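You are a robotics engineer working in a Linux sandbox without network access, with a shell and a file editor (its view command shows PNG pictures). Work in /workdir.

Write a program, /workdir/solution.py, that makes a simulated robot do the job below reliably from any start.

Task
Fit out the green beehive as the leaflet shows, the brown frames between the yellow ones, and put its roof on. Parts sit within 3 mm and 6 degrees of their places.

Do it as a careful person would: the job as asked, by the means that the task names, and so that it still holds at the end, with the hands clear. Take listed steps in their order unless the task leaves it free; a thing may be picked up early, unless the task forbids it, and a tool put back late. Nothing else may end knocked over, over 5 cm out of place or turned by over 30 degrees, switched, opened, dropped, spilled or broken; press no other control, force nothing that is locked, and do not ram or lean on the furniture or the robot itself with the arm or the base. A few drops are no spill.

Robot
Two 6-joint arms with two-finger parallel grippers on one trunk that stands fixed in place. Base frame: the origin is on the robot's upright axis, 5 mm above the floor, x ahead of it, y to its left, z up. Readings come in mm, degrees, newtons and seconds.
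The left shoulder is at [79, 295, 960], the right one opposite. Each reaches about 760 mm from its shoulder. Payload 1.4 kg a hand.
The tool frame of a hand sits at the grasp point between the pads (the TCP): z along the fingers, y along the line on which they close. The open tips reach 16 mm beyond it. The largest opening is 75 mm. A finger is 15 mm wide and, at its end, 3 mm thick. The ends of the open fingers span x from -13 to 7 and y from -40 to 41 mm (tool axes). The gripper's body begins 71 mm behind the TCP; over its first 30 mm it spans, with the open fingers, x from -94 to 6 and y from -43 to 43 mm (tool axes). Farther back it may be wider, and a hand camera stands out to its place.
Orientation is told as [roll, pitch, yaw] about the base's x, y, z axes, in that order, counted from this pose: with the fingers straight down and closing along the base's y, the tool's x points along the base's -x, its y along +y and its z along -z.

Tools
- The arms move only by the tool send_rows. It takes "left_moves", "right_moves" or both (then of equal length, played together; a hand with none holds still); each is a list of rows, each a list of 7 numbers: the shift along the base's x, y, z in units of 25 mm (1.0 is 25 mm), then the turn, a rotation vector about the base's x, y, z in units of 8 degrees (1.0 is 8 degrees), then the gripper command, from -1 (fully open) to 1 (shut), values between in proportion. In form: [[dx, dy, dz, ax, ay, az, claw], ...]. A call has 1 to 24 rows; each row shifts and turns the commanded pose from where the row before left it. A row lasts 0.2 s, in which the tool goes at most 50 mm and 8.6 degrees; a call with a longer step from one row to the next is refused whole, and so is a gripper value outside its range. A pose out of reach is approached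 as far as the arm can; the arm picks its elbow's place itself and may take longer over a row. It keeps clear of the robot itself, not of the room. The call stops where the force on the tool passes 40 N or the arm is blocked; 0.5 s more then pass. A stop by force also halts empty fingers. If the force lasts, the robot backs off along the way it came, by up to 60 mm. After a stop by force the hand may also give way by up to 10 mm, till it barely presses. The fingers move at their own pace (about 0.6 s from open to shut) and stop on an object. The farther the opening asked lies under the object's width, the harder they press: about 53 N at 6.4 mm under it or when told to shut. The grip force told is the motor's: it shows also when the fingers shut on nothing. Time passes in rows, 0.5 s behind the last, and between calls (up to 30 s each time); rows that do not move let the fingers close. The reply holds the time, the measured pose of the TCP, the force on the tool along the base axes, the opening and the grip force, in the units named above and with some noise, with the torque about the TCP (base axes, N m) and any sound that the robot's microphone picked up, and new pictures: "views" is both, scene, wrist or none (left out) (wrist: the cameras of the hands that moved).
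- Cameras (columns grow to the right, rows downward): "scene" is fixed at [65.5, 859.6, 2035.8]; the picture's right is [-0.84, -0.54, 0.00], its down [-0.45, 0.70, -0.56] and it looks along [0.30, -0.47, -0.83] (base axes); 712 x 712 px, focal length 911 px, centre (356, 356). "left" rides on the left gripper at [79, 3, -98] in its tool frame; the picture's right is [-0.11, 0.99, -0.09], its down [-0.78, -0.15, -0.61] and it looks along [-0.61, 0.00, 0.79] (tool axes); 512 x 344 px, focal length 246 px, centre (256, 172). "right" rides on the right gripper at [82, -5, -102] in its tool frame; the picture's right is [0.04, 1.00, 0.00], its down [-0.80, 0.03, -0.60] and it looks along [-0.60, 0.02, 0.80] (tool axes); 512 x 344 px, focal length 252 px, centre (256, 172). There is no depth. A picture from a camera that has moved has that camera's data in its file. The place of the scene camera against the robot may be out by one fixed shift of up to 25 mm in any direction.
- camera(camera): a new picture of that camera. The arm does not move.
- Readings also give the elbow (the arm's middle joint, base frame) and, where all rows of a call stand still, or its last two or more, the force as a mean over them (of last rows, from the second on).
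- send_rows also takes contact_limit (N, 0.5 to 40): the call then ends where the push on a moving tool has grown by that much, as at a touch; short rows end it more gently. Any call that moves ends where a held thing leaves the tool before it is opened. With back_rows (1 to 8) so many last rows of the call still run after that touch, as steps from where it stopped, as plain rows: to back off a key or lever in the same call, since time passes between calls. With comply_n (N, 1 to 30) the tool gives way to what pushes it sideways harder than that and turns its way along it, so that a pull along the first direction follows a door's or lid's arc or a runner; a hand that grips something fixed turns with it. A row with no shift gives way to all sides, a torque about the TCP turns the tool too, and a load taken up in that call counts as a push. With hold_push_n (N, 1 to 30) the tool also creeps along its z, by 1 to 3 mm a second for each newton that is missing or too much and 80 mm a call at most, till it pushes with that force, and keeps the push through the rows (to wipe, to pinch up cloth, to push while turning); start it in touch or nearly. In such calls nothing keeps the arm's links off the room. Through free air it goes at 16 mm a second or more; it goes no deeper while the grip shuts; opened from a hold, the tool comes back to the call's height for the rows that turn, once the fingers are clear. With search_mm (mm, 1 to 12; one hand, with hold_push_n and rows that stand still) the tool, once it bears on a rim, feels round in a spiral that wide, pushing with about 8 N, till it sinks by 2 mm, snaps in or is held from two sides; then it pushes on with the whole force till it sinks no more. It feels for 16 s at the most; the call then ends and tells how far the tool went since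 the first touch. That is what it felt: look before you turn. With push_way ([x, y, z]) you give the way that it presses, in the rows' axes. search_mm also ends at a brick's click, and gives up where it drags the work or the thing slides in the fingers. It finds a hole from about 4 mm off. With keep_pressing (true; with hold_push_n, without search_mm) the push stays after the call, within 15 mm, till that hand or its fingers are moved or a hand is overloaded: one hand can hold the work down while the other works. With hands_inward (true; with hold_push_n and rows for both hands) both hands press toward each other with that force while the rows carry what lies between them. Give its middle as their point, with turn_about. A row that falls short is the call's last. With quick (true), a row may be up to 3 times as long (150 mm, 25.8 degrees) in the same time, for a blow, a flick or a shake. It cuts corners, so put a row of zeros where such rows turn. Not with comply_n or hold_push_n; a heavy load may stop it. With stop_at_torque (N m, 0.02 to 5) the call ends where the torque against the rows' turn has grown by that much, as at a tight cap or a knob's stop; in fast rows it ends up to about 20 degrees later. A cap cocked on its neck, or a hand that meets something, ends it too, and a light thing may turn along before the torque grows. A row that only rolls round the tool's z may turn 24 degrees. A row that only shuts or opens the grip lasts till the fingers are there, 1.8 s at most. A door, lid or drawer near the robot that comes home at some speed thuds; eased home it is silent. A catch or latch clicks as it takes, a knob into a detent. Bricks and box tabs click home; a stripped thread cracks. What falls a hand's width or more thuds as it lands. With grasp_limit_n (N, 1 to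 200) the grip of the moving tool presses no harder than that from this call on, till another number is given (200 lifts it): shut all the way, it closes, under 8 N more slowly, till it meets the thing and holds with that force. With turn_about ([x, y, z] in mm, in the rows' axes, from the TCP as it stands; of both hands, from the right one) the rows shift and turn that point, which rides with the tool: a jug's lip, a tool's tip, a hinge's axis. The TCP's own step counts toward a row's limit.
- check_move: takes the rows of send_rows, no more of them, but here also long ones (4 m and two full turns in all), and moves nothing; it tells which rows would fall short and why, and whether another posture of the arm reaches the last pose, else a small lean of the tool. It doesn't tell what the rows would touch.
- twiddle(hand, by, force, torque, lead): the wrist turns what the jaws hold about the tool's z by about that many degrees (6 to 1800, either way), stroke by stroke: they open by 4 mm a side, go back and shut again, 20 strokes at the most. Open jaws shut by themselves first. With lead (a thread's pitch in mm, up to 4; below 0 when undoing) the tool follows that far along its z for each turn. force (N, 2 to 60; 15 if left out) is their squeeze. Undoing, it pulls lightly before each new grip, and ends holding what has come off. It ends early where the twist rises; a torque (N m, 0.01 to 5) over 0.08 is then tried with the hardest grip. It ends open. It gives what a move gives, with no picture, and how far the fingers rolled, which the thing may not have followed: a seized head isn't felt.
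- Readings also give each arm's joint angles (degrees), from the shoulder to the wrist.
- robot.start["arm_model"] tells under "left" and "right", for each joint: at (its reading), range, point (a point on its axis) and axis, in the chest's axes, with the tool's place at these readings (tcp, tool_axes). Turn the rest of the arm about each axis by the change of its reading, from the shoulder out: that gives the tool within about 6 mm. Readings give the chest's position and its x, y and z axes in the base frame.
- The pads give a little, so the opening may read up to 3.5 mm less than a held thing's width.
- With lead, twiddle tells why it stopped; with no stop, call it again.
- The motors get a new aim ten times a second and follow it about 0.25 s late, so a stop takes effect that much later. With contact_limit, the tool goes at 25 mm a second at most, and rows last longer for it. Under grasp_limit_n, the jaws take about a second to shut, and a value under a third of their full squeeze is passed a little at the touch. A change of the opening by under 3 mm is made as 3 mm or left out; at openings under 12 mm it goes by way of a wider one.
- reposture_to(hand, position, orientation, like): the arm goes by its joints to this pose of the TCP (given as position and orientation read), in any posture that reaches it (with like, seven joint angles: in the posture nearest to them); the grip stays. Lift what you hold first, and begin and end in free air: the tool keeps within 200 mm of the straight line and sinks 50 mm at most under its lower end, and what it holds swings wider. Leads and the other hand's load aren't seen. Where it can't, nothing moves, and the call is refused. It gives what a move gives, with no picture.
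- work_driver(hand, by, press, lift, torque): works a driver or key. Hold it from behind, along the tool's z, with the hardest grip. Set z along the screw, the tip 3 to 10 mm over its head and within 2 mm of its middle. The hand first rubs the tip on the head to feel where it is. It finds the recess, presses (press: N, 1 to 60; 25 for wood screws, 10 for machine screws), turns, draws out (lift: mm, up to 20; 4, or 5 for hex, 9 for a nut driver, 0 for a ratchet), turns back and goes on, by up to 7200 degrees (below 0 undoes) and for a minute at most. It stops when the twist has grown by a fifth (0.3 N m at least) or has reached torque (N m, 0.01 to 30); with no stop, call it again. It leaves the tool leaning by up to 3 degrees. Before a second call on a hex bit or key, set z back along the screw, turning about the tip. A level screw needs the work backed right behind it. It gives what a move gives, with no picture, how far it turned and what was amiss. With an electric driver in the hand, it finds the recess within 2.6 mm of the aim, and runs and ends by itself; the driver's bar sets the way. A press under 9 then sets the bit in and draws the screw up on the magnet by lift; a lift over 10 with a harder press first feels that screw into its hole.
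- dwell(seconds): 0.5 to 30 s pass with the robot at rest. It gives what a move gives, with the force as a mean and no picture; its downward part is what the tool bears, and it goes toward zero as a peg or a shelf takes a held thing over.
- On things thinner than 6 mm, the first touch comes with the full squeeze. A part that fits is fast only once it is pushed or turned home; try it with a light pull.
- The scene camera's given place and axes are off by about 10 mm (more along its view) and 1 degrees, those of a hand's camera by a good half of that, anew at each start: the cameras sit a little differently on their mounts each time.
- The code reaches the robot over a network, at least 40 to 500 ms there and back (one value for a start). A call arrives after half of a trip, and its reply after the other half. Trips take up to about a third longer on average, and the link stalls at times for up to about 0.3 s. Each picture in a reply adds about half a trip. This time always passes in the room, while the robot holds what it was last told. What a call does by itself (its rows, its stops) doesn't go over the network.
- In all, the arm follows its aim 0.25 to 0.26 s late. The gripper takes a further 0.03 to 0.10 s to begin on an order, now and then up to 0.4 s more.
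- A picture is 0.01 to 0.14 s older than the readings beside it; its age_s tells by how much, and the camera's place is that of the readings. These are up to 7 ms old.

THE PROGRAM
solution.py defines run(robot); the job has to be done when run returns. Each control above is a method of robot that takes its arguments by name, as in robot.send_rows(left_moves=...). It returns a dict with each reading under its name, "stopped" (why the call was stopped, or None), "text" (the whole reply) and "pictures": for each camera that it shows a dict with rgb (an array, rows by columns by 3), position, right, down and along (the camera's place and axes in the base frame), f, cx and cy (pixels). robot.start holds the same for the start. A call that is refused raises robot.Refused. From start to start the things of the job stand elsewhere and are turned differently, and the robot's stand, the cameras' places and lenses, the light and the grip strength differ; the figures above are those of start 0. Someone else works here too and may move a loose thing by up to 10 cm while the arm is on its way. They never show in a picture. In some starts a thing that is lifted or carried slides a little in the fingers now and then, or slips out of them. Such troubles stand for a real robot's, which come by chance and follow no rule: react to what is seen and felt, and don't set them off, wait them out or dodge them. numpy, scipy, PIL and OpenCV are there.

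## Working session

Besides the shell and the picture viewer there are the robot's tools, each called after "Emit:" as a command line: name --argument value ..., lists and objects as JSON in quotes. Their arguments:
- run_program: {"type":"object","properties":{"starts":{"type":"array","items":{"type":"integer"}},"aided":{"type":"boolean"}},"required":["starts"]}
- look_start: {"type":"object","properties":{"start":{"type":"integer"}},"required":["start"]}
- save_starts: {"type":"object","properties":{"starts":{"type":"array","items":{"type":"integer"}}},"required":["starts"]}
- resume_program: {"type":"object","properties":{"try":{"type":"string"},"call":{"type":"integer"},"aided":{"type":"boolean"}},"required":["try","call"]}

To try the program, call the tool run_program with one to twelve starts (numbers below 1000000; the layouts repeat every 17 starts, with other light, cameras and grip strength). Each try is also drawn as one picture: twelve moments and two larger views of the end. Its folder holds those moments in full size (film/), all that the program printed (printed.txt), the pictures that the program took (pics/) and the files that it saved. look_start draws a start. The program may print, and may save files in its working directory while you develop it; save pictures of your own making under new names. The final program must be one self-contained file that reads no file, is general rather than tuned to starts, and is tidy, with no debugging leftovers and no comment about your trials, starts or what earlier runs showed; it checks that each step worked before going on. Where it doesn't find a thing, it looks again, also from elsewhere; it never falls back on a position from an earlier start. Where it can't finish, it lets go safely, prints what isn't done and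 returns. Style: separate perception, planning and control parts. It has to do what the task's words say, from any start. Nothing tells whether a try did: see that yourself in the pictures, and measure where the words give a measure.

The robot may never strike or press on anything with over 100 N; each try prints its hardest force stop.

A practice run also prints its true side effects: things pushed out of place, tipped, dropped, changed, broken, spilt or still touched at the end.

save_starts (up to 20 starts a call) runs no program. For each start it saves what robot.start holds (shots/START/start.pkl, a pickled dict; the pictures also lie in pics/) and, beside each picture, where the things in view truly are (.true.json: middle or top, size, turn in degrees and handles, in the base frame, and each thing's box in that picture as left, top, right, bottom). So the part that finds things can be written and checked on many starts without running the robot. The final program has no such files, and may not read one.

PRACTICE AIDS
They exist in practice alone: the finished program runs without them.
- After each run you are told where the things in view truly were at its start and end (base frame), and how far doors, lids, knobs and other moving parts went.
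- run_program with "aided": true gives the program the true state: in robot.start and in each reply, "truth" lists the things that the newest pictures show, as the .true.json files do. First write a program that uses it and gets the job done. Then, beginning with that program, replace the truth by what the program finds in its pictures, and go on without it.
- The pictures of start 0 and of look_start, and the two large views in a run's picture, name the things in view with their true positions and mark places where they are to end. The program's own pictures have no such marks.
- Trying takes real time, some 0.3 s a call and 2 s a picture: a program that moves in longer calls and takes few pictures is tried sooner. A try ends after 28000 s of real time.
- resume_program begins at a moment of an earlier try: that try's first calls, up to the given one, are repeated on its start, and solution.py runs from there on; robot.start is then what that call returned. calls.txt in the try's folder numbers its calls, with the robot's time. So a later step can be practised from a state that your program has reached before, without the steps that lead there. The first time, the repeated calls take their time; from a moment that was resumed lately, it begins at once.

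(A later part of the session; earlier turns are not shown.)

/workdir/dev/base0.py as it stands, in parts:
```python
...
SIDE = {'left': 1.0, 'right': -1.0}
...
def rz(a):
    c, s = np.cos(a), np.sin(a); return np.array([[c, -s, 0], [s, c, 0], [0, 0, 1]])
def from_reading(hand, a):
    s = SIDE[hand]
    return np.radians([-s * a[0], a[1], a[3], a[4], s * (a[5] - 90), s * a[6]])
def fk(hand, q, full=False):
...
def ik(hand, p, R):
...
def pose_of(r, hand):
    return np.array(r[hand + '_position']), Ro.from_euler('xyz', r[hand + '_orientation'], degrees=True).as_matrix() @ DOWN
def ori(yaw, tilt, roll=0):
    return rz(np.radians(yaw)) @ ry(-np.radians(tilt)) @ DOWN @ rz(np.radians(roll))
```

```bash
cd /workdir; ls -R runs/003_start0 | head -50; grep -v '^right_\|^chest\|^left_' runs/003_start0/printed.txt | cut -c1-175 | sed 's/75.0 //; s/None real.*//' | head -84
```

```text
runs/003_start0:
calls.txt
film
film.png
pics
printed.txt
solution.py

runs/003_start0/film:
00_0s.png
01_6s.png
02_16s.png
03_21s.png
04_31s.png
05_36s.png
06_46s.png
07_52s.png
08_62s.png
09_67s.png
10_73s.png
11_77s.png

runs/003_start0/pics:
000_left.json
000_left.png
000_right.json
000_right.png
000_scene.json
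000_scene.png
099_left.json
099_left.png
100_scene.json
100_scene.png
102_left.json
102_left.png
103_left.json
103_left.png
/workdir/runs/003_start0 2
{'name': 'hive box', 'centre': [517.0, 131.0, 809.0], 'size': [254.0, 178.0, 148.0], 'yaw': -81.0, 'tilt': 0, 'foot_top_z': [735.0, 883.0]}
start t 0.0 [326.4, 222.2, 1003.0] [-0.6, -0.3, 0.0] [0.7, -1.0, -0.4] [0.01, -0.02, -0.02] [13.8, 10.2, 0.0, 88.1, 81.3, 89.5, 13.8] 
still t 0.8 [326.4, 222.4, 1003.0] [-0.6, -0.3, 0.1] [0.3, 0.0, -0.3] [0.02, 0.01, 0.0] [13.7, 10.2, 0.0, 88.1, 81.3, 89.5, 13.8] 
time: 0.8
left joints allow a turn about the tool's z of: [140.0, -110.0]
dict_keys(['stopped', 'text', 'time', 'left_position', 'left_orientation', 'left_force', 'left_mean force', 'left_torque', 'left_finger_gap', 'left_grip_force', 'left_joint an
still t 2.0 [326.4, 222.4, 1003.0] [-0.6, -0.3, 0.1] [-1.9, 0.1, 0.6] [0.02, -0.02, 0.0] [13.7, 10.2, 0.0, 88.1, 81.3, 89.5, 13.8] 
x+100 t 3.5 [405.1, 221.2, 1004.9] [-0.7, -1.1, 0.1] [-3.2, -0.2, -1.4] [-0.01, 0.02, 0.04] [11.2, 28.4, 0.0, 63.1, 87.3, 89.5, 11.4] 
still t 4.5 [405.2, 221.2, 1004.8] [-0.7, -1.1, 0.1] [-1.9, 0.5, -1.6] [-0.03, 0.0, 0.05] [11.2, 28.5, 0.0, 63.0, 87.3, 89.5, 11.4] 
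still t 5.6 [405.2, 221.2, 1004.8] [-0.7, -1.1, 0.1] [-1.9, 0.1, -1.1] [0.0, -0.03, 0.04] [11.2, 28.5, 0.0, 63.0, 87.3, 89.5, 11.4] 
still t 6.6 [405.2, 221.2, 1004.8] [-0.7, -1.1, 0.1] [-1.8, -0.3, -1.4] [0.0, 0.0, 0.01] [11.2, 28.5, 0.0, 63.0, 87.3, 89.5, 11.4] 
ax0 +2 t 7.5 [406.9, 221.1, 1004.1] [-0.7, -1.0, 0.1] [-1.9, 0.7, -0.6] [-0.04, 0.0, 0.04] [11.2, 28.8, 0.0, 62.6, 87.4, 89.5, 11.4] 
ax0 +2 t 8.5 [409.6, 221.0, 1003.3] [-0.7, -1.2, 0.3] [3.4, -0.7, 1.7] [-0.01, 0.07, -0.01] [11.1, 29.4, 0.0, 61.8, 87.4, 89.5, 11.4] 
ax0 +2 t 9.3 [409.4, 220.9, 1003.0] [-0.7, -1.1, 0.3] [-1.1, -0.6, 0.4] [0.0, 0.01, 0.0] [11.1, 29.5, 0.0, 61.8, 87.5, 89.5, 11.4] 
ax0 +2 t 10.2 [409.6, 220.8, 1002.8] [-0.7, -1.1, 0.3] [-2.4, 0.2, -0.4] [0.03, -0.02, 0.02] [11.1, 29.6, 0.0, 61.8, 87.5, 89.5, 11.4] 
ax0 +2 t 11.0 [409.6, 220.8, 1002.9] [-0.7, -1.1, 0.3] [-1.4, -0.5, -1.0] [0.0, 0.01, 0.03] [11.1, 29.6, 0.0, 61.8, 87.5, 89.5, 11.4] 
ax0 +2 t 11.9 [412.5, 220.9, 1002.4] [-0.7, -1.2, 0.3] [-2.9, -0.3, -1.5] [-0.03, 0.0, 0.01] [11.0, 30.2, 0.0, 60.9, 87.6, 89.5, 11.3] 
ax0 +2 t 12.7 [415.6, 220.5, 1001.7] [-0.8, -1.4, 0.3] [-4.3, 1.3, -2.2] [0.01, -0.02, 0.01] [11.0, 30.8, 0.0, 60.0, 87.6, 89.5, 11.3] 
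ax0 +2 t 13.6 [415.9, 220.6, 1001.4] [-0.8, -1.4, 0.3] [-2.7, 0.5, -1.6] [-0.02, 0.01, 0.02] [11.0, 30.9, 0.0, 60.0, 87.6, 89.5, 11.2] 
ax0 -2 t 14.4 [415.8, 220.6, 1001.5] [-0.8, -1.4, 0.3] [-0.6, -0.2, 0.4] [0.0, 0.0, 0.01] [11.0, 30.8, 0.0, 60.1, 87.5, 89.5, 11.2] 
ax0 -2 t 15.2 [415.7, 220.5, 1001.5] [-0.8, -1.4, 0.3] [1.1, 0.1, 0.0] [-0.04, 0.01, 0.0] [11.0, 30.8, 0.0, 60.1, 87.6, 89.5, 11.2] 
ax0 -2 t 16.1 [415.4, 220.4, 1001.3] [-0.8, -1.4, 0.2] [1.2, -0.6, 1.3] [0.05, -0.02, -0.01] [11.0, 30.8, 0.0, 60.2, 87.5, 89.5, 11.3] 
ax0 -2 t 16.9 [412.9, 221.0, 998.2] [-0.6, -0.6, 0.2] [2.1, -0.2, 0.6] [0.0, 0.01, 0.04] [11.0, 30.7, 0.0, 61.1, 87.5, 89.5, 11.3] 
ax0 -2 t 17.8 [410.7, 221.1, 996.9] [-0.5, -0.1, 0.2] [2.4, -1.4, 0.5] [0.03, 0.01, 0.0] [11.1, 30.6, 0.0, 61.7, 87.5, 89.5, 11.3] 
ax0 -2 t 18.6 [406.8, 222.3, 997.7] [-0.5, 0.1, 0.2] [2.5, -0.5, 0.5] [-0.02, 0.04, 0.03] [11.0, 29.7, 0.0, 62.9, 87.3, 89.5, 11.2] 
ax0 -2 t 19.4 [404.6, 222.2, 997.1] [-0.5, 0.2, 0.2] [2.2, 0.5, 1.2] [0.01, 0.04, 0.0] [11.1, 29.2, 0.0, 63.9, 87.0, 89.5, 11.3] 
ax0 -2 t 20.3 [402.4, 222.5, 997.4] [-0.5, 0.2, 0.2] [2.4, -0.1, 0.7] [0.03, 0.02, -0.01] [11.1, 28.6, 0.0, 64.6, 86.9, 89.5, 11.3] 
ax1 +2 t 21.1 [401.8, 223.4, 996.6] [-0.5, 0.3, 0.3] [2.1, -0.4, 1.7] [0.01, 0.01, 0.01] [11.0, 28.5, 0.0, 65.1, 86.6, 89.5, 11.2] 
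ax1 +2 t 22.0 [401.8, 223.6, 996.6] [-0.4, 0.3, 0.2] [2.1, -0.8, 0.6] [0.0, 0.05, 0.0] [11.0, 28.5, 0.0, 65.1, 86.6, 89.5, 11.2] 
ax1 +2 t 22.8 [401.9, 226.5, 997.1] [-0.5, 0.2, 0.3] [1.8, -0.5, 0.8] [0.0, -0.01, 0.07] [10.5, 28.3, 0.0, 65.3, 86.6, 89.5, 10.8] 
ax1 +2 t 23.6 [402.1, 228.3, 997.9] [-0.5, 0.1, 0.3] [0.9, -0.2, 0.3] [0.01, 0.02, 0.04] [10.3, 28.2, 0.0, 65.3, 86.6, 89.5, 10.6] 
ax1 +2 t 24.5 [401.7, 230.2, 998.1] [-0.5, 0.0, 0.3] [1.1, 0.1, 0.8] [0.01, 0.01, -0.01] [10.0, 27.9, 0.0, 65.6, 86.5, 89.5, 10.3] 
ax1 +2 t 25.4 [401.7, 232.5, 998.3] [-0.5, 0.1, 0.2] [-0.2, -0.3, -0.1] [0.01, 0.02, 0.04] [9.7, 27.8, 0.0, 65.7, 86.5, 89.5, 9.9] 
ax1 +2 t 26.3 [401.9, 234.3, 998.3] [-0.5, 0.0, 0.3] [2.8, -1.2, 0.4] [0.01, 0.02, 0.04] [9.4, 27.7, 0.0, 65.8, 86.4, 89.5, 9.7] 
ax1 +2 t 27.1 [402.0, 236.7, 997.9] [-0.5, 0.1, 0.3] [2.3, 0.0, 0.7] [-0.01, 0.04, 0.02] [9.1, 27.8, 0.0, 65.8, 86.4, 89.5, 9.4] 
ax1 -2 t 28.0 [401.8, 235.7, 997.8] [-0.5, 0.1, 0.2] [2.1, -0.6, -0.8] [0.01, 0.05, -0.01] [9.2, 27.8, 0.0, 65.8, 86.5, 89.5, 9.4] 
ax1 -2 t 28.8 [401.6, 235.1, 998.1] [-0.5, 0.1, 0.1] [1.4, 0.1, 0.6] [0.01, -0.01, -0.01] [9.3, 27.8, 0.0, 65.8, 86.4, 89.5, 9.4] 
ax1 -2 t 29.6 [401.5, 234.7, 998.1] [-0.5, 0.1, 0.1] [1.2, -0.2, 0.2] [0.0, 0.02, 0.0] [9.4, 27.8, 0.0, 65.8, 86.5, 89.5, 9.5] 
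ax1 -2 t 30.5 [401.5, 233.2, 997.9] [-0.5, 0.1, 0.1] [0.6, 0.4, 1.0] [0.04, 0.01, -0.05] [9.6, 27.8, 0.0, 65.8, 86.5, 89.5, 9.7] 
ax1 -2 t 31.3 [401.1, 231.4, 997.9] [-0.5, 0.1, 0.1] [1.3, 0.6, 1.0] [0.0, 0.04, -0.04] [9.9, 27.8, 0.0, 65.8, 86.5, 89.5, 10.0] 
ax1 -2 t 32.2 [400.7, 229.4, 997.9] [-0.5, 0.2, 0.0] [-0.9, -0.1, -0.4] [0.0, -0.01, 0.01] [10.2, 27.8, 0.0, 65.8, 86.5, 89.5, 10.2] 
ax1 -2 t 33.0 [400.7, 227.1, 998.5] [-0.5, 0.0, 0.1] [-1.4, 0.8, -0.8] [-0.01, -0.01, -0.02] [10.5, 27.8, 0.0, 65.6, 86.5, 89.5, 10.6] 
ax1 -2 t 33.9 [400.4, 224.8, 998.4] [-0.5, 0.0, 0.0] [-0.7, 0.1, -0.7] [-0.01, 0.05, -0.02] [10.9, 27.8, 0.0, 65.6, 86.5, 89.5, 10.9] 
ax2 +2 t 34.7 [401.3, 225.1, 999.5] [-0.5, -0.2, 0.0] [-2.9, 0.9, -1.7] [-0.01, -0.03, 0.03] [10.8, 27.8, 0.0, 65.3, 86.6, 89.5, 10.8] 
ax2 +2 t 35.5 [403.4, 224.2, 1002.9] [-0.7, -0.9, 0.0] [-1.3, 0.7, -0.7] [0.0, -0.05, -0.04] [10.9, 27.8, 0.0, 64.4, 86.7, 89.5, 10.9] 
ax2 +2 t 36.4 [403.6, 224.0, 1004.5] [-0.7, -1.0, 0.0] [-1.1, 0.3, -1.6] [0.0, -0.02, -0.02] [10.9, 27.9, 0.0, 64.0, 87.0, 89.5, 10.9] 
ax2 +2 t 37.2 [403.1, 224.0, 1004.7] [-0.7, -0.9, 0.1] [-0.9, -0.4, -2.5] [0.01, -0.03, -0.03] [10.9, 27.9, 0.0, 64.0, 87.2, 89.5, 10.9] 
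ax2 +2 t 38.1 [402.7, 224.6, 1007.1] [-0.7, -0.9, 0.1] [-2.0, 1.6, -2.4] [0.0, -0.03, -0.03] [10.8, 27.9, 0.0, 63.4, 87.7, 89.5, 10.9] 
ax2 +2 t 38.9 [403.1, 224.3, 1007.2] [-0.7, -1.1, 0.0] [-0.1, 0.2, -0.6] [0.03, -0.03, -0.01] [10.9, 27.8, 0.0, 63.4, 87.6, 89.5, 10.9] 
ax2 +2 t 39.8 [402.8, 224.4, 1007.3] [-0.7, -1.0, 0.0] [-1.1, 0.1, -1.7] [0.02, -0.02, 0.0] [10.9, 27.8, 0.0, 63.4, 87.6, 89.5, 10.9] 
ax2 +2 t 40.6 [402.9, 223.8, 1007.6] [-0.7, -1.2, 0.0] [2.5, 0.3, 1.6] [0.03, 0.03, -0.05] [10.9, 27.7, 0.0, 63.5, 87.5, 89.5, 10.9] 
ax2 -2 t 41.4 [402.9, 223.9, 1007.3] [-0.7, -1.1, 0.0] [2.0, -1.0, 0.8] [0.0, -0.01, 0.02] [10.9, 27.7, 0.0, 63.5, 87.5, 89.5, 10.9] 
ax2 -2 t 42.3 [402.3, 224.3, 1007.2] [-0.7, -0.9, 0.0] [-2.0, 0.6, -0.3] [0.04, 0.01, 0.0] [10.9, 27.8, 0.0, 63.5, 87.7, 89.5, 10.9] 
ax2 -2 t 43.1 [402.2, 224.0, 1006.8] [-0.7, -0.9, 0.0] [1.3, 0.3, 1.2] [0.01, 0.01, 0.01] [10.9, 27.7, 0.0, 63.6, 87.6, 89.5, 10.9] 
ax2 -2 t 44.0 [401.2, 224.3, 1005.0] [-0.6, -0.6, 0.0] [0.8, -0.6, 1.2] [-0.04, 0.04, -0.01] [10.9, 27.7, 0.0, 64.1, 87.5, 89.5, 10.9] 
ax2 -2 t 44.8 [400.9, 224.1, 1002.4] [-0.6, -0.4, 0.0] [2.0, 0.1, 0.5] [0.0, -0.01, -0.03] [11.0, 27.7, 0.0, 64.8, 87.0, 89.5, 10.9] 
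ax2 -2 t 45.6 [401.2, 224.1, 1000.3] [-0.6, -0.4, 0.0] [1.7, 1.1, 1.7] [0.01, 0.04, -0.02] [10.9, 27.7, 0.0, 65.3, 86.5, 89.5, 10.9] 
ax2 -2 t 46.5 [400.9, 224.0, 997.7] [-0.5, -0.2, 0.0] [1.8, -0.9, 1.6] [-0.01, 0.02, -0.02] [11.0, 27.7, 0.0, 66.0, 86.0, 89.5, 11.0] 
ax2 -2 t 47.3 [400.9, 224.2, 994.9] [-0.5, -0.1, 0.0] [2.3, -1.7, 0.6] [0.01, 0.01, -0.02] [10.9, 27.6, 0.0, 66.7, 85.4, 89.5, 10.9] 
ax3 +1 t 48.2 [400.5, 223.3, 994.7] [0.1, -0.2, -0.1] [1.5, 0.5, 0.5] [-0.01, 0.04, -0.05] [11.4, 27.6, 0.0, 66.7, 85.5, 90.1, 11.3] 
ax3 +1 t 49.0 [400.4, 223.4, 994.5] [0.9, -0.3, -0.2] [0.1, -0.4, -0.3] [-0.03, 0.0, -0.03] [11.7, 27.7, 0.0, 66.7, 85.5, 91.0, 11.5] 
ax3 +1 t 49.9 [400.4, 223.3, 994.5] [1.8, -0.5, -0.4] [-0.2, -0.3, -0.5] [-0.03, 0.03, -0.04] [12.1, 27.7, 0.0, 66.7, 85.5, 91.8, 11.8] 
ax3 +1 t 50.7 [401.3, 222.5, 995.6] [2.7, -1.0, -0.1] [0.7, 0.5, 0.1] [-0.05, 0.07, -0.03] [12.6, 27.6, 0.0, 66.4, 85.6, 92.9, 12.5] 
ax3 +1 t 51.5 [401.0, 222.3, 995.6] [3.5, -1.1, -0.2] [-2.3, 0.4, -1.4] [-0.04, -0.01, -0.04] [13.0, 27.7, 0.0, 66.3, 85.7, 93.7, 12.8] 
ax3 -1 t 52.4 [401.4, 222.7, 995.6] [3.3, -1.2, -0.1] [2.1, -0.8, 1.5] [0.01, 0.03, -0.01] [12.8, 27.6, 0.0, 66.4, 85.5, 93.5, 12.8] 
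ax3 -1 t 53.2 [401.2, 222.3, 995.5] [2.8, -1.0, -0.1] [1.1, -0.5, -0.3] [0.0, 0.04, -0.01] [12.6, 27.6, 0.0, 66.4, 85.6, 92.9, 12.6] 
ax3 -1 t 54.1 [401.0, 222.4, 994.4] [2.0, -0.8, 0.0] [1.4, -1.0, 0.6] [-0.01, 0.02, 0.01] [12.3, 27.6, 0.0, 66.8, 85.3, 92.1, 12.3] 
ax3 -1 t 54.9 [400.9, 222.3, 994.4] [1.1, -0.6, 0.1] [1.0, -0.5, 0.5] [0.02, 0.04, 0.01] [11.9, 27.6, 0.0, 66.8, 85.3, 91.2, 12.1] 
ax3 -1 t 55.8 [400.6, 222.1, 994.1] [0.0, -0.4, 0.3] [0.7, -0.4, 0.4] [0.02, -0.02, 0.0] [11.5, 27.5, 0.0, 67.1, 85.1, 90.1, 11.7] 
ax4 +1 t 56.6 [400.1, 222.5, 995.0] [0.0, -0.2, 0.3] [-2.5, 0.0, -1.0] [0.02, -0.05, 0.01] [11.4, 27.6, 0.0, 66.7, 85.5, 90.0, 11.7] 
ax4 +1 t 57.4 [401.7, 222.6, 999.2] [-0.6, -0.3, 0.0] [0.2, 0.0, 0.2] [0.04, 0.03, 0.01] [11.2, 28.0, 0.0, 65.1, 86.5, 89.5, 11.2] 
ax4 +1 t 58.3 [400.6, 222.3, 997.4] [-0.5, 0.6, 0.0] [-1.6, -1.2, -0.5] [0.05, -0.05, 0.0] [11.2, 28.5, 0.0, 64.9, 87.0, 89.4, 11.2] 
ax4 +1 t 59.1 [400.7, 222.3, 997.4] [-0.5, 0.6, 0.0] [-2.8, 0.4, -0.7] [0.03, -0.04, 0.05] [11.2, 28.5, 0.0, 64.9, 87.0, 89.4, 11.2] 
ax4 +1 t 60.0 [399.5, 222.2, 995.0] [-0.5, 1.3, 0.0] [-1.9, -0.4, -1.1] [0.0, 0.0, 0.01] [11.2, 29.0, 0.0, 64.9, 87.3, 89.3, 11.2] 
ax4 -1 t 60.8 [399.8, 222.3, 995.2] [-0.4, 1.3, 0.0] [-1.5, 0.2, -0.5] [0.01, -0.05, 0.03] [11.2, 29.0, 0.0, 64.8, 87.4, 89.3, 11.2] 
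ax4 -1 t 61.6 [400.9, 221.8, 993.7] [-0.6, 1.0, 0.0] [2.0, -0.3, -0.7] [0.01, 0.03, -0.01] [11.2, 28.9, 0.0, 65.2, 86.8, 89.3, 11.2] 
ax4 -1 t 62.5 [399.1, 222.0, 992.6] [-0.6, 0.7, 0.0] [0.4, 0.0, 0.7] [-0.02, 0.01, -0.01] [11.2, 28.1, 0.0, 66.7, 85.8, 89.2, 11.2] 
ax4 -1 t 63.4 [399.4, 221.3, 992.2] [-0.7, -0.4, -0.1] [2.7, -0.7, 1.3] [-0.04, 0.03, -0.02] [11.3, 27.0, 0.0, 68.2, 84.3, 89.3, 11.2] 
ax4 -1 t 64.3 [399.8, 221.9, 993.0] [-1.0, -1.5, 0.0] [3.9, -1.7, 0.4] [-0.03, 0.06, 0.02] [11.2, 25.9, 0.0, 69.5, 83.0, 89.3, 11.2] 
ax5 +1 t 65.1 [399.7, 222.0, 992.8] [-1.0, -1.4, 0.8] [2.0, -0.6, 0.0] [0.02, 0.02, -0.05] [11.1, 25.9, 0.0, 69.6, 83.0, 89.3, 11.9] 
ax5 +1 t 66.0 [399.5, 221.7, 992.6] [-1.0, -1.4, 1.6] [2.0, -0.6, 2.0] [-0.01, 0.02, -0.01] [11.1, 25.8, 0.0, 69.7, 83.0, 89.3, 12.6] 
ax5 +1 t 66.8 [399.2, 220.9, 992.3] [-1.0, -1.3, 2.4] [3.6, -0.7, 1.2] [0.0, 0.04, -0.04] [11.1, 25.8, 0.0, 69.8, 82.9, 89.3, 13.5] 
ax5 +1 t 67.6 [398.9, 220.6, 991.8] [-1.0, -1.1, 3.2] [2.9, -0.4, 1.4] [-0.04, 0.05, 0.01] [11.1, 25.8, 0.0, 69.9, 82.9, 89.3, 14.2] 
```

View /workdir/runs/003_start0/film.png

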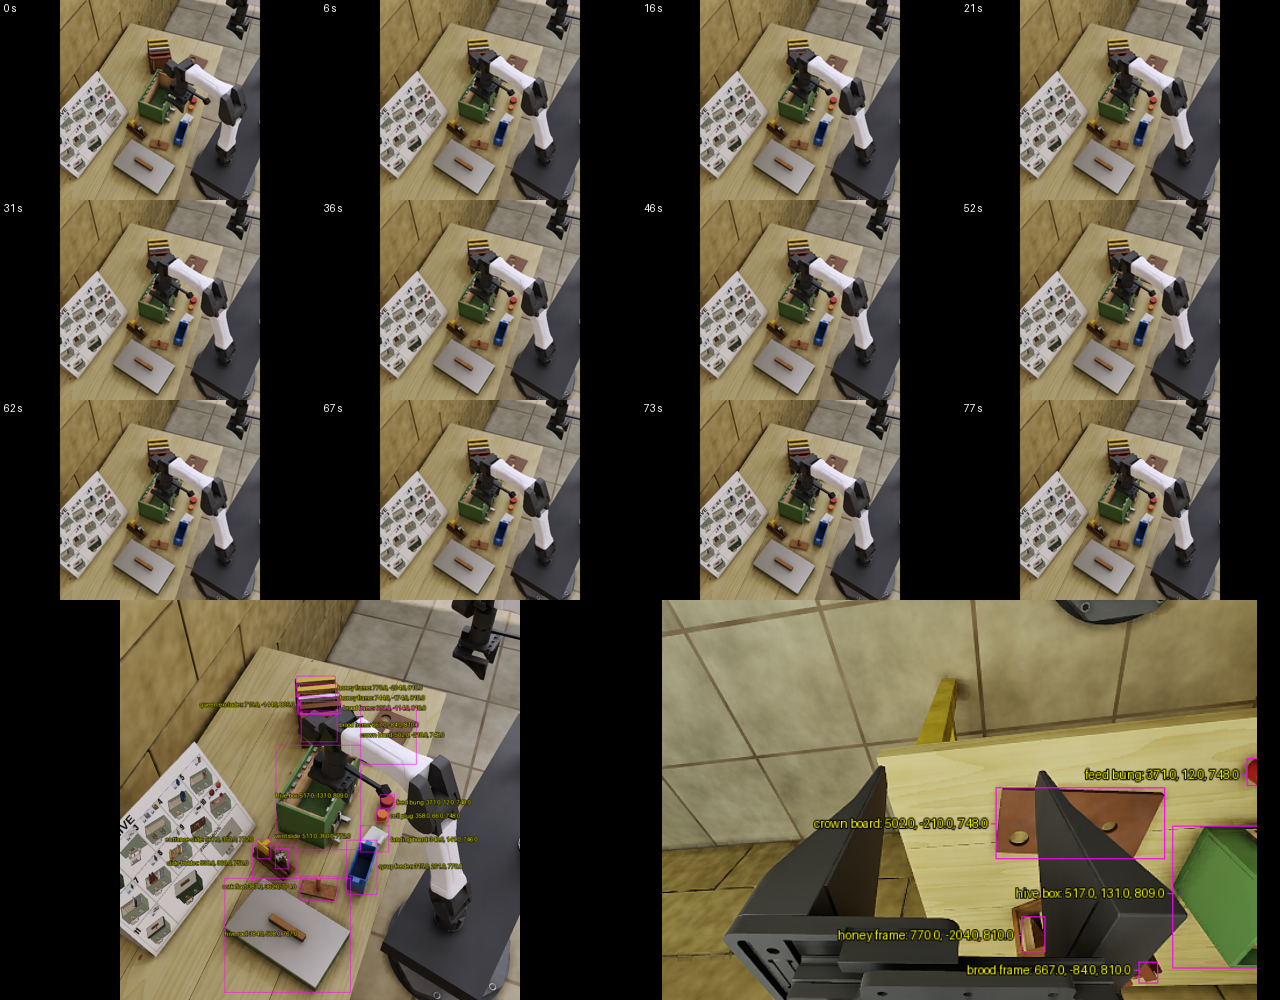

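```bash
cd /workdir && cat > dev/explore.py <<'EOF'
class Arm:
    def __init__(s, robot, hand):
        s.robot, s.hand = robot, hand
        s.r = robot.start
        s.p, s.R = pose_of(s.r, hand); s.claw = -1
        s.q = from_reading(hand, s.r[hand + '_joint angles'])
        c = s.r['pictures'][hand]
        s.cp = s.R.T @ (c['position'] - s.p); s.cR = s.R.T @ np.array([c['right'], c['down'], c['along']]).T
    def rows(s, qs):
        out = []
        for q1 in qs:
            p1, R1 = fk(s.hand, q1)
            n = int(max(np.linalg.norm(p1 - s.p) / 30, np.degrees(np.abs(q1 - s.q)).max() / 5, np.degrees(Ro.from_matrix(R1 @ s.R.T).magnitude()) / 5.5)) + 1
            q0 = s.q
            for k in range(1, n + 1):
                p, R = fk(s.hand, q0 + (q1 - q0) * k / n)
                out.append([*((p - s.p) / 25), *(np.degrees(Ro.from_matrix(R @ s.R.T).as_rotvec()) / 8), s.claw])
                s.p, s.R = p, R
            s.q = q1
        return [[float(v) for v in r] for r in out]
    def go(s, qs, **kw):
        rows = s.rows(qs) + [[0, 0, 0, 0, 0, 0, s.claw]] * 2
        for i in range(0, len(rows), 24):
            s.r = s.robot.send_rows(**{s.hand + '_moves': rows[i:i + 24]}, **kw)
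            if s.r['stopped']: print('STOPPED', s.r['stopped'])
        return s.r
HANDPTS = np.array([[0, y, z, 14] for y in (-38, 38) for z in (8, -15)] + [[x, y, -50, 28] for x in (-20, -60) for y in (-45, 45)] + [[x, y, -88, 30] for x in (-15, -75) for y in (-35, 35)] + [[-44, 0, -125, 42], [85, 0, -108, 24], [40, 0, -115, 15]], float)
def spheres(hand, q):
    P, A, Rs = fk(hand, q, True)
    pts = [np.c_[HANDPTS[:, :3] @ Rs[5].T + P[6], HANDPTS[:, 3]]]
    for a, b, n in ((1, 2, 5), (2, 3, 5), (3, 4, 2)):
        pts.append(np.c_[np.linspace(P[a], P[b], n), np.full(n, 48)])
    pts.append([[*(P[4] - Rs[3][:, 0] * 60), 42]])
    return np.vstack(pts)
def clearance(hand, q, boxes, other, table):
    S = spheres(hand, q)
    d = (S[:, 2] - S[:, 3]).min() - table
    for c, R, h in boxes:
        e = np.maximum(np.abs((S[:, :3] - c) @ R) - h, 0)
        d = min(d, (np.linalg.norm(e, axis=1) - S[:, 3]).min())
    e = np.maximum(np.abs(S[:13, :3] - [0, 0, 880]) - [120, 450, 45], 0)
    d = min(d, (np.linalg.norm(e, axis=1) - S[:13, 3]).min())
    d = min(d, (np.linalg.norm(S[:13, None, :3] - S[None, 15:19, :3], axis=2) - S[:13, None, 3] - 48).min())
    d = min(d, (np.linalg.norm(S[:, None, :3] - other[None, :, :3], axis=2) - S[:, None, 3] - other[None, :, 3]).min())
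    return d
def plan(arm, q1, free, rng):
    def seg(a, b):
        n = int(np.abs(a - b).max() / 0.04) + 2
        return all(free(a + (b - a) * t) for t in np.linspace(0, 1, n)[1:])
    if seg(arm.q, q1): return [q1]
    for k in range(150):
        m = (arm.q + q1) / 2 + rng.normal(size=6) * (0.1 + k * 0.003) + [0, -0.15, 0, 0, 0, 0]
        c = ik(arm.hand, *fk(arm.hand, m))
        if c is None or np.abs(c - m).max() > 1e-3: continue
        if free(m) and seg(arm.q, m) and seg(m, q1): return [m, q1]
def view_pose(arm, target, dist, az, el, roll, row=85):
    d = np.array([np.cos(el) * np.cos(az), np.cos(el) * np.sin(az), -np.sin(el)])
    ray = arm.cR @ np.array([0, (row - 172) / 250, 1]); ray /= np.linalg.norm(ray)
    side = np.array([-np.sin(az), np.cos(az), 0])
    R = Ro.align_vectors([d, side], [ray, [0, 1, 0]], weights=[1000, 1])[0].as_matrix()
    R = Ro.from_rotvec(d * roll).as_matrix() @ R
    return target - d * dist - R @ arm.cp, R
LOG = []
def snap(robot, arms, cam, tag):
    r = robot.camera(camera=cam)
    e = dict(r['pictures'][cam]); e['cam'] = cam; e['tag'] = tag
    rr = arms[cam].r if cam in arms else robot.dwell(seconds=0.5)
    e['read'] = {k: v for k, v in rr.items() if k not in ('pictures', 'text', 'truth')}
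    e['cmd'] = {h: a.q.copy() for h, a in arms.items()}; e['truth'] = r.get('truth')
    LOG.append(e)
    return e
EOF
cat dev/base0.py dev/explore.py > solution.py; cat >> solution.py <<'EOF'
def run(robot):
    rng = np.random.default_rng(1)
    arms = {h: Arm(robot, h) for h in SIDE}
    T = robot.start['truth']
    table = min(t['foot_top_z'][0] for t in T)
    boxes = [(np.array(t['centre']), rz(np.radians(t['yaw'])), np.array(t['size']) / 2 + (12 if 'frame' in t['name'] else 0)) for t in T]
    roof = [t for t in T if t['name'] == 'hive roof'][0]
    boxes.append((np.array([roof['centre'][0] + 330, roof['centre'][1] - 50, 850]), np.eye(3), np.array([130, 300, 150])))
    park = {h: ik(h, np.array([300, 520 * SIDE[h], 1020.]), ori(40 * SIDE[h], 15)) for h in SIDE}
    for h in SIDE: arms[h].go([park[h]])
    snap(robot, arms, 'scene', 'scene')
    for h in SIDE:
        for c in (1, 0.5, 0, -0.5, -1):
            arms[h].claw = c; arms[h].go([park[h]] * 4); snap(robot, arms, h, 'fingers')
    jobs = []
    for t in T:
        n = t['name']; c = np.array(t['centre']); R = rz(np.radians(t['yaw'])); s = np.array(t['size'])
        h = 'left' if c[1] > -60 else 'right'
        if n == 'hive box':
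            for hh in SIDE:
                jobs += [(hh, n, c, 380, 5), (hh, 'front', c + R @ [-50, -65, -45], 170, 5), (hh, 'vent', c + R @ [60, -55, -45], 170, 3),
                         (hh, 'top', c + R @ [0, 20, 70], 230, 4), (hh, 'ledge', c + R @ [-60 * SIDE[hh], 75, 65], 175, 3)]
        elif n in ('honey frame', 'brood frame'): jobs += [(h, n, c + [0, 0, 25], 240, 2)]
        elif n in ('frame rest', 'slide holder'): pass
        else: jobs += [(h, n, c, max(175, s.max() * 1.1 + 50), 5 if 'plug' in n or 'bung' in n else 7)]
    for h in SIDE:
        arm = arms[h]; oh = 'left' if h == 'right' else 'right'
        other = spheres(oh, arms[oh].q)
        free = lambda q: clearance(h, q, boxes, other, table) > 18
        for hh, n, c, dist, cnt in jobs:
            if hh != h: continue
            cands = []
            for k in range(2500):
                az, el, roll = rng.uniform(-np.pi, np.pi), rng.uniform(0.15, 1.5), rng.uniform(-2, 2)
                q = ik(h, *view_pose(arm, c, dist * rng.uniform(0.85, 1.1), az, el, roll))
                if q is not None and clearance(h, q, boxes, other, table) > 24:
                    cands.append((q, np.array([np.cos(el) * np.cos(az), np.cos(el) * np.sin(az), 1.5 * el])))
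            if not cands: print('no view', n); continue
            ch = [min(cands, key=lambda a: a[1][2])]
            while len(ch) < cnt: ch.append(max(cands, key=lambda a: min(np.linalg.norm(a[1] - b[1]) for b in ch)))
            for q, d in ch:
                path = plan(arm, q, free, rng)
                if path is None: print('no path', n); continue
                arm.go(path); snap(robot, arms, h, n)
                print(len(LOG) - 1, h, n, np.degrees(from_reading(h, arm.r[h + '_joint angles']) - q), arm.r[h + '_force'])
        arm.go(plan(arm, park[h], free, rng))
    pickle.dump(dict(log=LOG, truth=T), open('log.pkl', 'wb'))
EOF
cp solution.py dev/collect1.py
```

```text
(no output)
```

Emit:
run_program --starts '[8,3,12]' --aided true

```text
start 8: the program ran to its end; ended at 689 s after 261 calls; force stops 0; side effects: none; picture: runs/004_start8/film.png
truly, at the start (base frame, mm): hive box middle [554.0, -62.0, 822.0], turned -106.0 degrees; honey frame middle [515.0, -339.0, 823.0], turned 90.0 degrees; brood frame middle [514.0, -461.0, 823.0], turned -90.0 degrees; brood frame middle [514.0, -421.0, 823.0], turned 90.0 degrees; honey frame middle [515.0, -298.0, 823.0], turned -90.0 degrees; queen excluder middle [515.0, -380.0, 817.0], turned 90.0 degrees; syrup feeder middle [609.0, 127.0, 790.0], turned -96.0 degrees; cork float middle [466.0, 176.0, 786.0], turned -104.0 degrees; crown board middle [334.0, -340.0, 759.0], turned -108.0 degrees; cell plug middle [405.0, -124.0, 758.0], turned -90.0 degrees; feed bung middle [304.0, -101.0, 758.0], turned -98.0 degrees; hive roof middle [609.0, 297.0, 778.0], turned -13.0 degrees; entrance slide middle [362.0, 118.0, 783.0], turned -94.0 degrees; vent slide middle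 [367.0, 180.0, 783.0], turned -94.0 degrees; landing board middle [386.0, -31.0, 757.0], turned -119.0 degrees; frame rest middle [515.0, -380.0, 808.0], turned -90.0 degrees
truly, at the end (base frame, mm): hive box middle [554.0, -62.0, 822.0], turned -106.0 degrees; honey frame middle [515.0, -339.0, 823.0], turned 90.0 degrees; brood frame middle [514.0, -461.0, 823.0], turned -90.0 degrees; brood frame middle [514.0, -421.0, 823.0], turned 90.0 degrees; honey frame middle [515.0, -298.0, 823.0], turned -90.0 degrees; queen excluder middle [515.0, -380.0, 817.0], turned 90.0 degrees; syrup feeder middle [609.0, 127.0, 790.0], turned -96.0 degrees; cork float middle [466.0, 176.0, 786.0], turned -104.0 degrees; crown board middle [334.0, -340.0, 759.0], turned -108.0 degrees; cell plug middle [405.0, -124.0, 758.0], turned -90.0 degrees; feed bung middle [304.0, -101.0, 758.0], turned -98.0 degrees; hive roof middle [609.0, 297.0, 778.0], turned -13.0 degrees; entrance slide middle [362.0, 118.0, 783.0], turned -94.0 degrees; vent slide middle [367.0, 180.0, 783.0], turned -94.0 degrees; landing board middle [386.0, -31.0, 757.0], turned -119.0 degrees
box [-0.21  0.67 -0.31  0.8   0.59  0.24] [0.8, 1.6, 0.4]
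no view front
no view vent
69 right top [ 0.13 -0.74  0.43  0.76 -0.43  0.71] [-1.4, 1.0, -0.8]
70 right top [-0.35 -0.48 -0.09 -0.1   0.56  0.62] [-3.3, -1.3, -1.7]
71 right top [-0.24 -0.81  1.84 -0.75  0.26 -0.28] [1.4, 1.3, 0.1]
72 right top [ 0.04  0.83 -0.52  0.79 -0.03 -0.13] [1.0, 1.7, 0.1]
73 right ledge [ 0.07 -0.81  0.52  0.65 -0.34  0.45] [-1.7, -0.2, -0.1]
74 right ledge [ 0.2  -0.79  0.18 -0.26  0.5   0.44] [-3.5, -0.2, -0.7]
75 right ledge [-0.23 -0.82 -0.15  0.38  0.54 -0.37] [1.0, -0.2, -0.2]
76 right honey frame [ 0.12  0.11 -0.33  0.73 -0.26 -0.33] [1.9, 0.2, 0.4]
77 right honey frame [-0.37 -1.01  0.73 -0.47  0.31 -0.26] [-2.4, -1.2, -0.4]
78 right brood frame [ 0.15 -0.48 -0.5   0.88 -0.22  0.4 ] [0.4, 0.3, 0.3]
79 right brood frame [-0.21 -0.87  0.49 -0.35  0.5   0.16] [-3.1, 3.1, -0.8]
80 right brood frame [-0.43 -0.63 -0.53  0.98  0.82 -0.33] [0.0, -0.6, 1.2]
81 right brood frame [-0.24 -1.19  0.96 -0.54  0.44 -0.12] [-2.3, -0.3, -1.9]
no path honey frame
82 right honey frame [ 0.08  0.78 -0.26  0.35 -0.52  0.35] [2.2, -0.7, 0.3]
no view queen excluder
83 right crown board [ 0.32 -0.7  -0.34 -0.33  0.45  0.16] [-0.7, 0.2, -0.2]
84 right crown board [ 0.01  0.34 -0.29  0.67 -0.48 -0.36] [0.8, 0.3, -0.3]
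85 right crown board [ 0.1  -0.99  0.37 -0.38 -0.72 -0.33] [-0.8, 1.3, -0.3]
86 right crown board [-0.6  -0.29 -0.51  0.87  0.52  0.58] [0.1, -0.4, 0.4]
87 right crown board [ 0.06 -0.43  0.3  -0.03 -0.61  0.42] [0.0, 1.6, -0.4]
88 right crown board [-0.35 -1.09  0.95 -0.01  0.41 -0.33] [-0.2, -0.1, 0.6]
89 right crown board [ 0.04 -0.78  0.76 -0.22 -0.5   0.35] [-1.0, 0.0, -0.8]
90 right cell plug [  9.56 -39.89 -25.51 111.65   7.62  32.31] [0.9, 2.4, -0.4]
91 right cell plug [ 54.43  -4.65 -12.8   39.25 -34.3  -87.16] [-1.7, 2.3, -0.8]
92 right cell plug [ 63.24   6.26 -73.74  89.15 -80.25 -94.14] [-0.1, 0.0, 0.6]
93 right cell plug [ 46.27  -4.55 -57.43  72.61 -21.63 115.53] [-0.8, 2.1, -0.5]
94 right cell plug [ 39.78 -25.11 -42.22  61.78   4.51 121.74] [-0.7, 0.0, -1.8]
95 right feed bung [ 27.62  -3.26 -88.21  32.83   6.49 166.49] [-0.5, 3.2, 1.1]
96 right feed bung [ 10.61 -28.2  -42.92  13.36  25.31  36.92] [-0.3, -2.2, -0.8]
97 right feed bung [  35.73  -31.72    4.59 -100.72   -6.1   -65.48] [0.8, 0.1, 0.9]
98 right feed bung [ 58.19  19.8  -98.    83.54 -79.38  23.89] [0.6, -1.6, -2.3]
99 right feed bung [ -1.41 -34.28 -43.48   4.1   50.74  -6.25] [-0.7, -0.2, -0.4]

start 3: the program ran to its end; ended at 478 s after 251 calls; force stops 0; side effects: the hand isn't clear of hive brood0; picture: runs/004_start3/film.png
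truly, at the start (base frame, mm): hive box middle [561.0, 63.0, 803.0], turned -90.0 degrees; honey frame middle [558.0, -193.0, 805.0], turned 81.0 degrees; brood frame middle [552.0, -231.0, 805.0], turned 81.0 degrees; brood frame middle [534.0, -346.0, 805.0], turned -99.0 degrees; honey frame middle [540.0, -308.0, 805.0], turned -99.0 degrees; queen excluder middle [546.0, -269.0, 799.0], turned 81.0 degrees; syrup feeder middle [419.0, 237.0, 773.0], turned 137.0 degrees; cork float middle [304.0, 218.0, 769.0], turned -167.0 degrees; crown board middle [371.0, -301.0, 744.0], turned -87.0 degrees; cell plug middle [321.0, -6.0, 743.0], turned -85.0 degrees; feed bung middle [383.0, 23.0, 743.0], turned -98.0 degrees; hive roof middle [431.0, 419.0, 762.0], turned 5.0 degrees; entrance slide middle [525.0, 301.0, 767.0], turned -20.0 degrees; vent slide middle [591.0, 304.0, 767.0], turned -179.0 degrees; landing board middle [314.0, 86.0, 742.0], turned -98.0 degrees; frame rest middle [546.0, -269.0, 790.0], turned -99.0 degrees
truly, at the end (base frame, mm): hive box middle [578.0, 46.0, 803.0], turned -92.0 degrees; honey frame middle [560.0, -194.0, 805.0], turned 81.0 degrees; brood frame middle [553.0, -233.0, 805.0], turned 81.0 degrees; brood frame middle [534.0, -346.0, 805.0], turned -99.0 degrees; honey frame middle [540.0, -308.0, 805.0], turned -99.0 degrees; queen excluder middle [546.0, -270.0, 799.0], turned 81.0 degrees; syrup feeder middle [403.0, 230.0, 773.0], turned 141.0 degrees; cork float middle [304.0, 218.0, 769.0], turned -167.0 degrees; crown board middle [371.0, -301.0, 744.0], turned -87.0 degrees; cell plug middle [321.0, -6.0, 743.0], turned -85.0 degrees; feed bung middle [383.0, 23.0, 743.0], turned -98.0 degrees; hive roof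 middle [431.0, 419.0, 762.0], turned 5.0 degrees; landing board middle [314.0, 86.0, 742.0], turned -98.0 degrees; frame rest middle [546.0, -270.0, 790.0], turned -99.0 degrees
8   9.  ] [-1.0, 2.2, -1.6]
69 left landing board [  0.08  34.98 -96.33  69.5  -35.66  54.56] [-0.9, 0.8, -0.8]
70 left landing board [ -9.63  15.43 -78.51  86.15 -22.01  52.37] [0.7, -1.8, 0.3]
71 left landing board [-11.36 -29.68  14.65 -56.5  -28.83   9.09] [2.3, -0.8, -0.1]
72 right hive box [-0.28 -0.49  0.27  0.05  0.88  0.77] [-0.4, -0.8, 0.4]
73 right hive box [ 12.24  -7.61  30.05 -19.65 -25.03 -93.11] [0.0, -1.0, -0.7]
74 right hive box [ 54.16 -18.94  33.19 -25.49 -88.92 -86.08] [-0.3, -0.9, -0.6]
75 right hive box [  7.3   44.94 -71.69  52.05  -8.27 -24.06] [-1.3, -3.3, 0.1]
76 right hive box [ 15.35  16.33 -25.1   30.7  -18.24 -17.42] [-0.4, 1.4, -0.2]
no view front
no view vent
77 right top [  2.2  -10.8    9.28   5.03  16.3   11.8 ] [-0.9, -2.6, -0.9]
78 right top [   9.25  -20.35   40.63  -28.97  -22.82 -127.87] [-1.5, -2.8, -0.4]
79 right top [   4.74  -25.92   54.34  -33.77  -24.07 -129.51] [-0.3, -0.1, 0.0]
80 right top [-15.53  -9.32  16.48   4.39  27.86  -9.09] [0.6, 0.3, -0.3]
81 right ledge [ -4.34  -6.92   3.84  16.38 -14.17 -22.33] [-0.4, 0.4, -0.1]
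82 right ledge [ -2.32 -17.56  32.19 -16.06 -21.74 -23.33] [2.5, 1.5, -0.1]
83 right ledge [ -3.76  -8.79  13.04   6.56 -17.06 -22.34] [-3.4, -1.6, -1.0]
84 right honey frame [-16.51 -12.74  13.05   3.85  21.7  -15.62] [1.2, 0.8, 0.2]
85 right honey frame [-11.15  -5.79  11.68   2.27   3.47   5.74] [-0.7, 0.9, -0.7]
86 right brood frame [-15.67 -15.76  11.05   6.8   15.4   -1.74] [1.4, 0.6, -0.5]
87 right brood frame [-11.6   -4.03  10.04   2.99   2.74   5.7 ] [-3.1, 0.5, 0.2]
88 right brood frame [-16.45   4.27  -2.87  -4.91  11.42 -11.07] [-0.3, -0.9, 1.6]
89 right brood frame [ -8.37 -17.64  29.4  -22.4   -0.06   1.82] [-0.9, -1.3, 0.3]
90 right honey frame [ -5.3   -1.92 -12.76  13.18 -24.66  17.39] [-2.2, 2.4, 0.3]
91 right honey frame [-25.56  11.72   4.18 -12.69  25.98 125.88] [0.8, -0.4, -0.1]
no view queen excluder
92 right crown board [ 13.07  15.26 -39.9    6.57  -3.41 -63.07] [-2.8, 2.6, -0.3]
93 right crown board [ -6.34  21.92 -27.38  -1.73  -7.13 -34.77] [1.9, 0.7, 0.4]
94 right crown board [-13.9    9.93 -25.86  11.37   5.19 -29.37] [1.7, 1.0, 0.4]
95 right crown board [  2.01  31.69 -37.14  11.57 -10.54 -44.53] [1.3, -0.3, 0.3]
96 right crown board [ -8.79  16.18 -35.35   6.56 -14.26 -31.  ] [-0.4, -3.3, 1.0]
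97 right crown board [ -4.08  29.46 -36.44   5.1  -11.09  82.77] [1.2, -0.5, 1.6]
98 right crown board [ 18.78  23.76 -18.96  -2.64 -30.69   5.8 ] [1.2, 1.5, 0.3]

start 12: the program ran to its end; ended at 636 s after 254 calls; force stops 0; side effects: none; picture: runs/004_start12/film.png
truly, at the start (base frame, mm): hive box middle [522.0, 79.0, 816.0], turned -73.0 degrees; honey frame middle [593.0, -148.0, 817.0], turned 111.0 degrees; brood frame middle [607.0, -185.0, 817.0], turned 111.0 degrees; brood frame middle [650.0, -296.0, 817.0], turned -69.0 degrees; honey frame middle [635.0, -259.0, 817.0], turned -69.0 degrees; queen excluder middle [621.0, -222.0, 811.0], turned 111.0 degrees; syrup feeder middle [384.0, 273.0, 785.0], turned 72.0 degrees; cork float middle [535.0, 312.0, 781.0], turned 81.0 degrees; crown board middle [412.0, -230.0, 754.0], turned -77.0 degrees; cell plug middle [306.0, 15.0, 754.0], turned -87.0 degrees; feed bung middle [312.0, -90.0, 754.0], turned -116.0 degrees; hive roof middle [432.0, 514.0, 773.0], turned 17.0 degrees; entrance slide middle [284.0, 216.0, 778.0], turned -79.0 degrees; vent slide middle [273.0, 278.0, 778.0], turned -79.0 degrees; landing board middle [329.0, 104.0, 752.0], turned -85.0 degrees; slide holder middle [284.0, 248.0, 755.0], turned -79.0 degrees
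truly, at the end (base frame, mm): hive box middle [429.0, 4.0, 816.0], turned 26.0 degrees; honey frame middle [437.0, -310.0, 820.0], turned 91.0 degrees; brood frame middle [434.0, -331.0, 822.0], turned 93.0 degrees; brood frame middle [450.0, -426.0, 817.0], turned -86.0 degrees; honey frame middle [445.0, -387.0, 817.0], turned -87.0 degrees; queen excluder middle [440.0, -347.0, 811.0], turned 93.0 degrees; syrup feeder middle [384.0, 273.0, 785.0], turned 72.0 degrees; cork float middle [535.0, 312.0, 781.0], turned 81.0 degrees; crown board middle [304.0, -288.0, 754.0], turned -88.0 degrees; cell plug middle [274.0, -7.0, 754.0], turned -149.0 degrees; feed bung middle [309.0, -95.0, 754.0], turned -127.0 degrees; hive roof middle [432.0, 514.0, 773.0], turned 17.0 degrees; entrance slide middle [284.0, 216.0, 778.0], turned -79.0 degrees; vent slide middle [273.0, 278.0, 778.0], turned -79.0 degrees; landing board middle [262.0, 80.0, 752.0], turned -102.0 degrees; frame rest middle [440.0, -347.0, 802.0], turned -87.0 degrees
-0.7, -0.5]
70 right hive box [  -6.18   -6.22   57.57  -78.35    9.63 -141.73] [0.2, 0.5, -0.2]
71 right hive box [ -3.37   2.85  37.42 -41.83 -10.35 -49.62] [1.3, -1.0, -1.7]
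72 right hive box [-17.66  53.6   16.31 -76.87  11.63 -55.37] [-0.3, 0.5, 5.7]
no view front
no view vent
73 right top [ -9.65  18.12  26.81 -55.71   5.8  -57.13] [-0.8, -1.1, 0.8]
74 right top [ -0.27 -18.51  78.55 -79.37 -12.85  -5.39] [-2.5, -0.5, -1.5]
75 right top [  -4.35  -18.42   84.4  -118.92   -2.2    25.54] [2.3, -1.8, 7.2]
76 right top [ -5.92  23.06 -20.8   28.9   -1.9   16.06] [1.7, 0.5, 1.6]
77 right ledge [-14.39  -7.41  31.38 -31.43  31.63  14.75] [5.7, -1.9, 16.5]
78 right ledge [-16.54 -18.42  56.5  -59.86  35.23  10.64] [6.3, -3.6, 16.8]
79 right ledge [-15.26 -11.6   47.07 -59.65  33.78   4.67] [4.5, -3.9, 16.4]
80 right honey frame [-12.92  25.93  -8.64 -59.53  37.44   5.17] [0.5, -7.1, 30.7]
81 right honey frame [ -6.22  22.38 -43.6   17.28  12.27 -61.8 ] [0.5, 0.1, 0.0]
82 right brood frame [ -4.5    4.11   9.02 -46.79  -5.21 -76.5 ] [-6.2, -8.1, 19.9]
83 right brood frame [-12.96  12.72 -24.83   5.88  19.26 -68.42] [-1.2, -0.6, -0.2]
84 right brood frame [ -6.45  14.31 -10.87 -11.67 -20.08 -47.77] [1.4, 0.2, -1.1]
85 right brood frame [-41.07  20.02 -33.84 -37.16  61.26 -93.08] [0.2, -0.1, 0.0]
86 right honey frame [ -19.06   19.12  -15.59  -73.41  -16.2  -164.74] [3.0, -2.5, -0.9]
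87 right honey frame [-17.66  12.48 -31.07 -14.96 -19.61  33.09] [-1.4, 0.9, 1.0]
no view queen excluder
88 right crown board [-17.21  46.47 -80.07 -11.41  29.43 -74.7 ] [2.6, -2.5, -0.9]
89 right crown board [-29.48  41.81 -77.53   6.94   5.03  29.21] [0.3, -0.7, -0.1]
90 right crown board [-103.57   11.55  -79.37    2.95   81.24 -161.23] [-0.2, 1.4, 0.3]
91 right crown board [ -24.85   31.5   -64.84    1.14    7.08 -165.91] [-0.1, 1.1, 0.6]
92 right crown board [ -6.97  51.36 -82.79  43.83 -38.84 -33.24] [3.1, -1.5, 1.1]
93 right crown board [-65.78  20.66   4.05 -96.73  18.08  25.82] [-0.7, -0.4, 3.7]
94 right crown board [-13.44   8.53 -20.19  -1.67 -53.    -9.24] [-0.1, 0.6, -0.4]
95 right feed bung [-69.23   5.96  -9.48 -52.25  32.49 -17.95] [1.9, 0.0, 6.1]
96 right feed bung [-70.13  10.75 -59.74  40.3   50.83  18.84] [-3.9, 0.1, -1.4]
97 right feed bung [-32.55  10.51 -59.57  29.01   0.83 -10.83] [-5.8, 1.2, -2.6]
98 right feed bung [-32.42   5.24 -42.02   6.34 -19.02  83.19] [-1.5, -1.3, -1.7]
99 right feed bung [-39.99  11.28 -50.96  39.89  15.21  79.15] [2.0, 0.3, 0.4]
```

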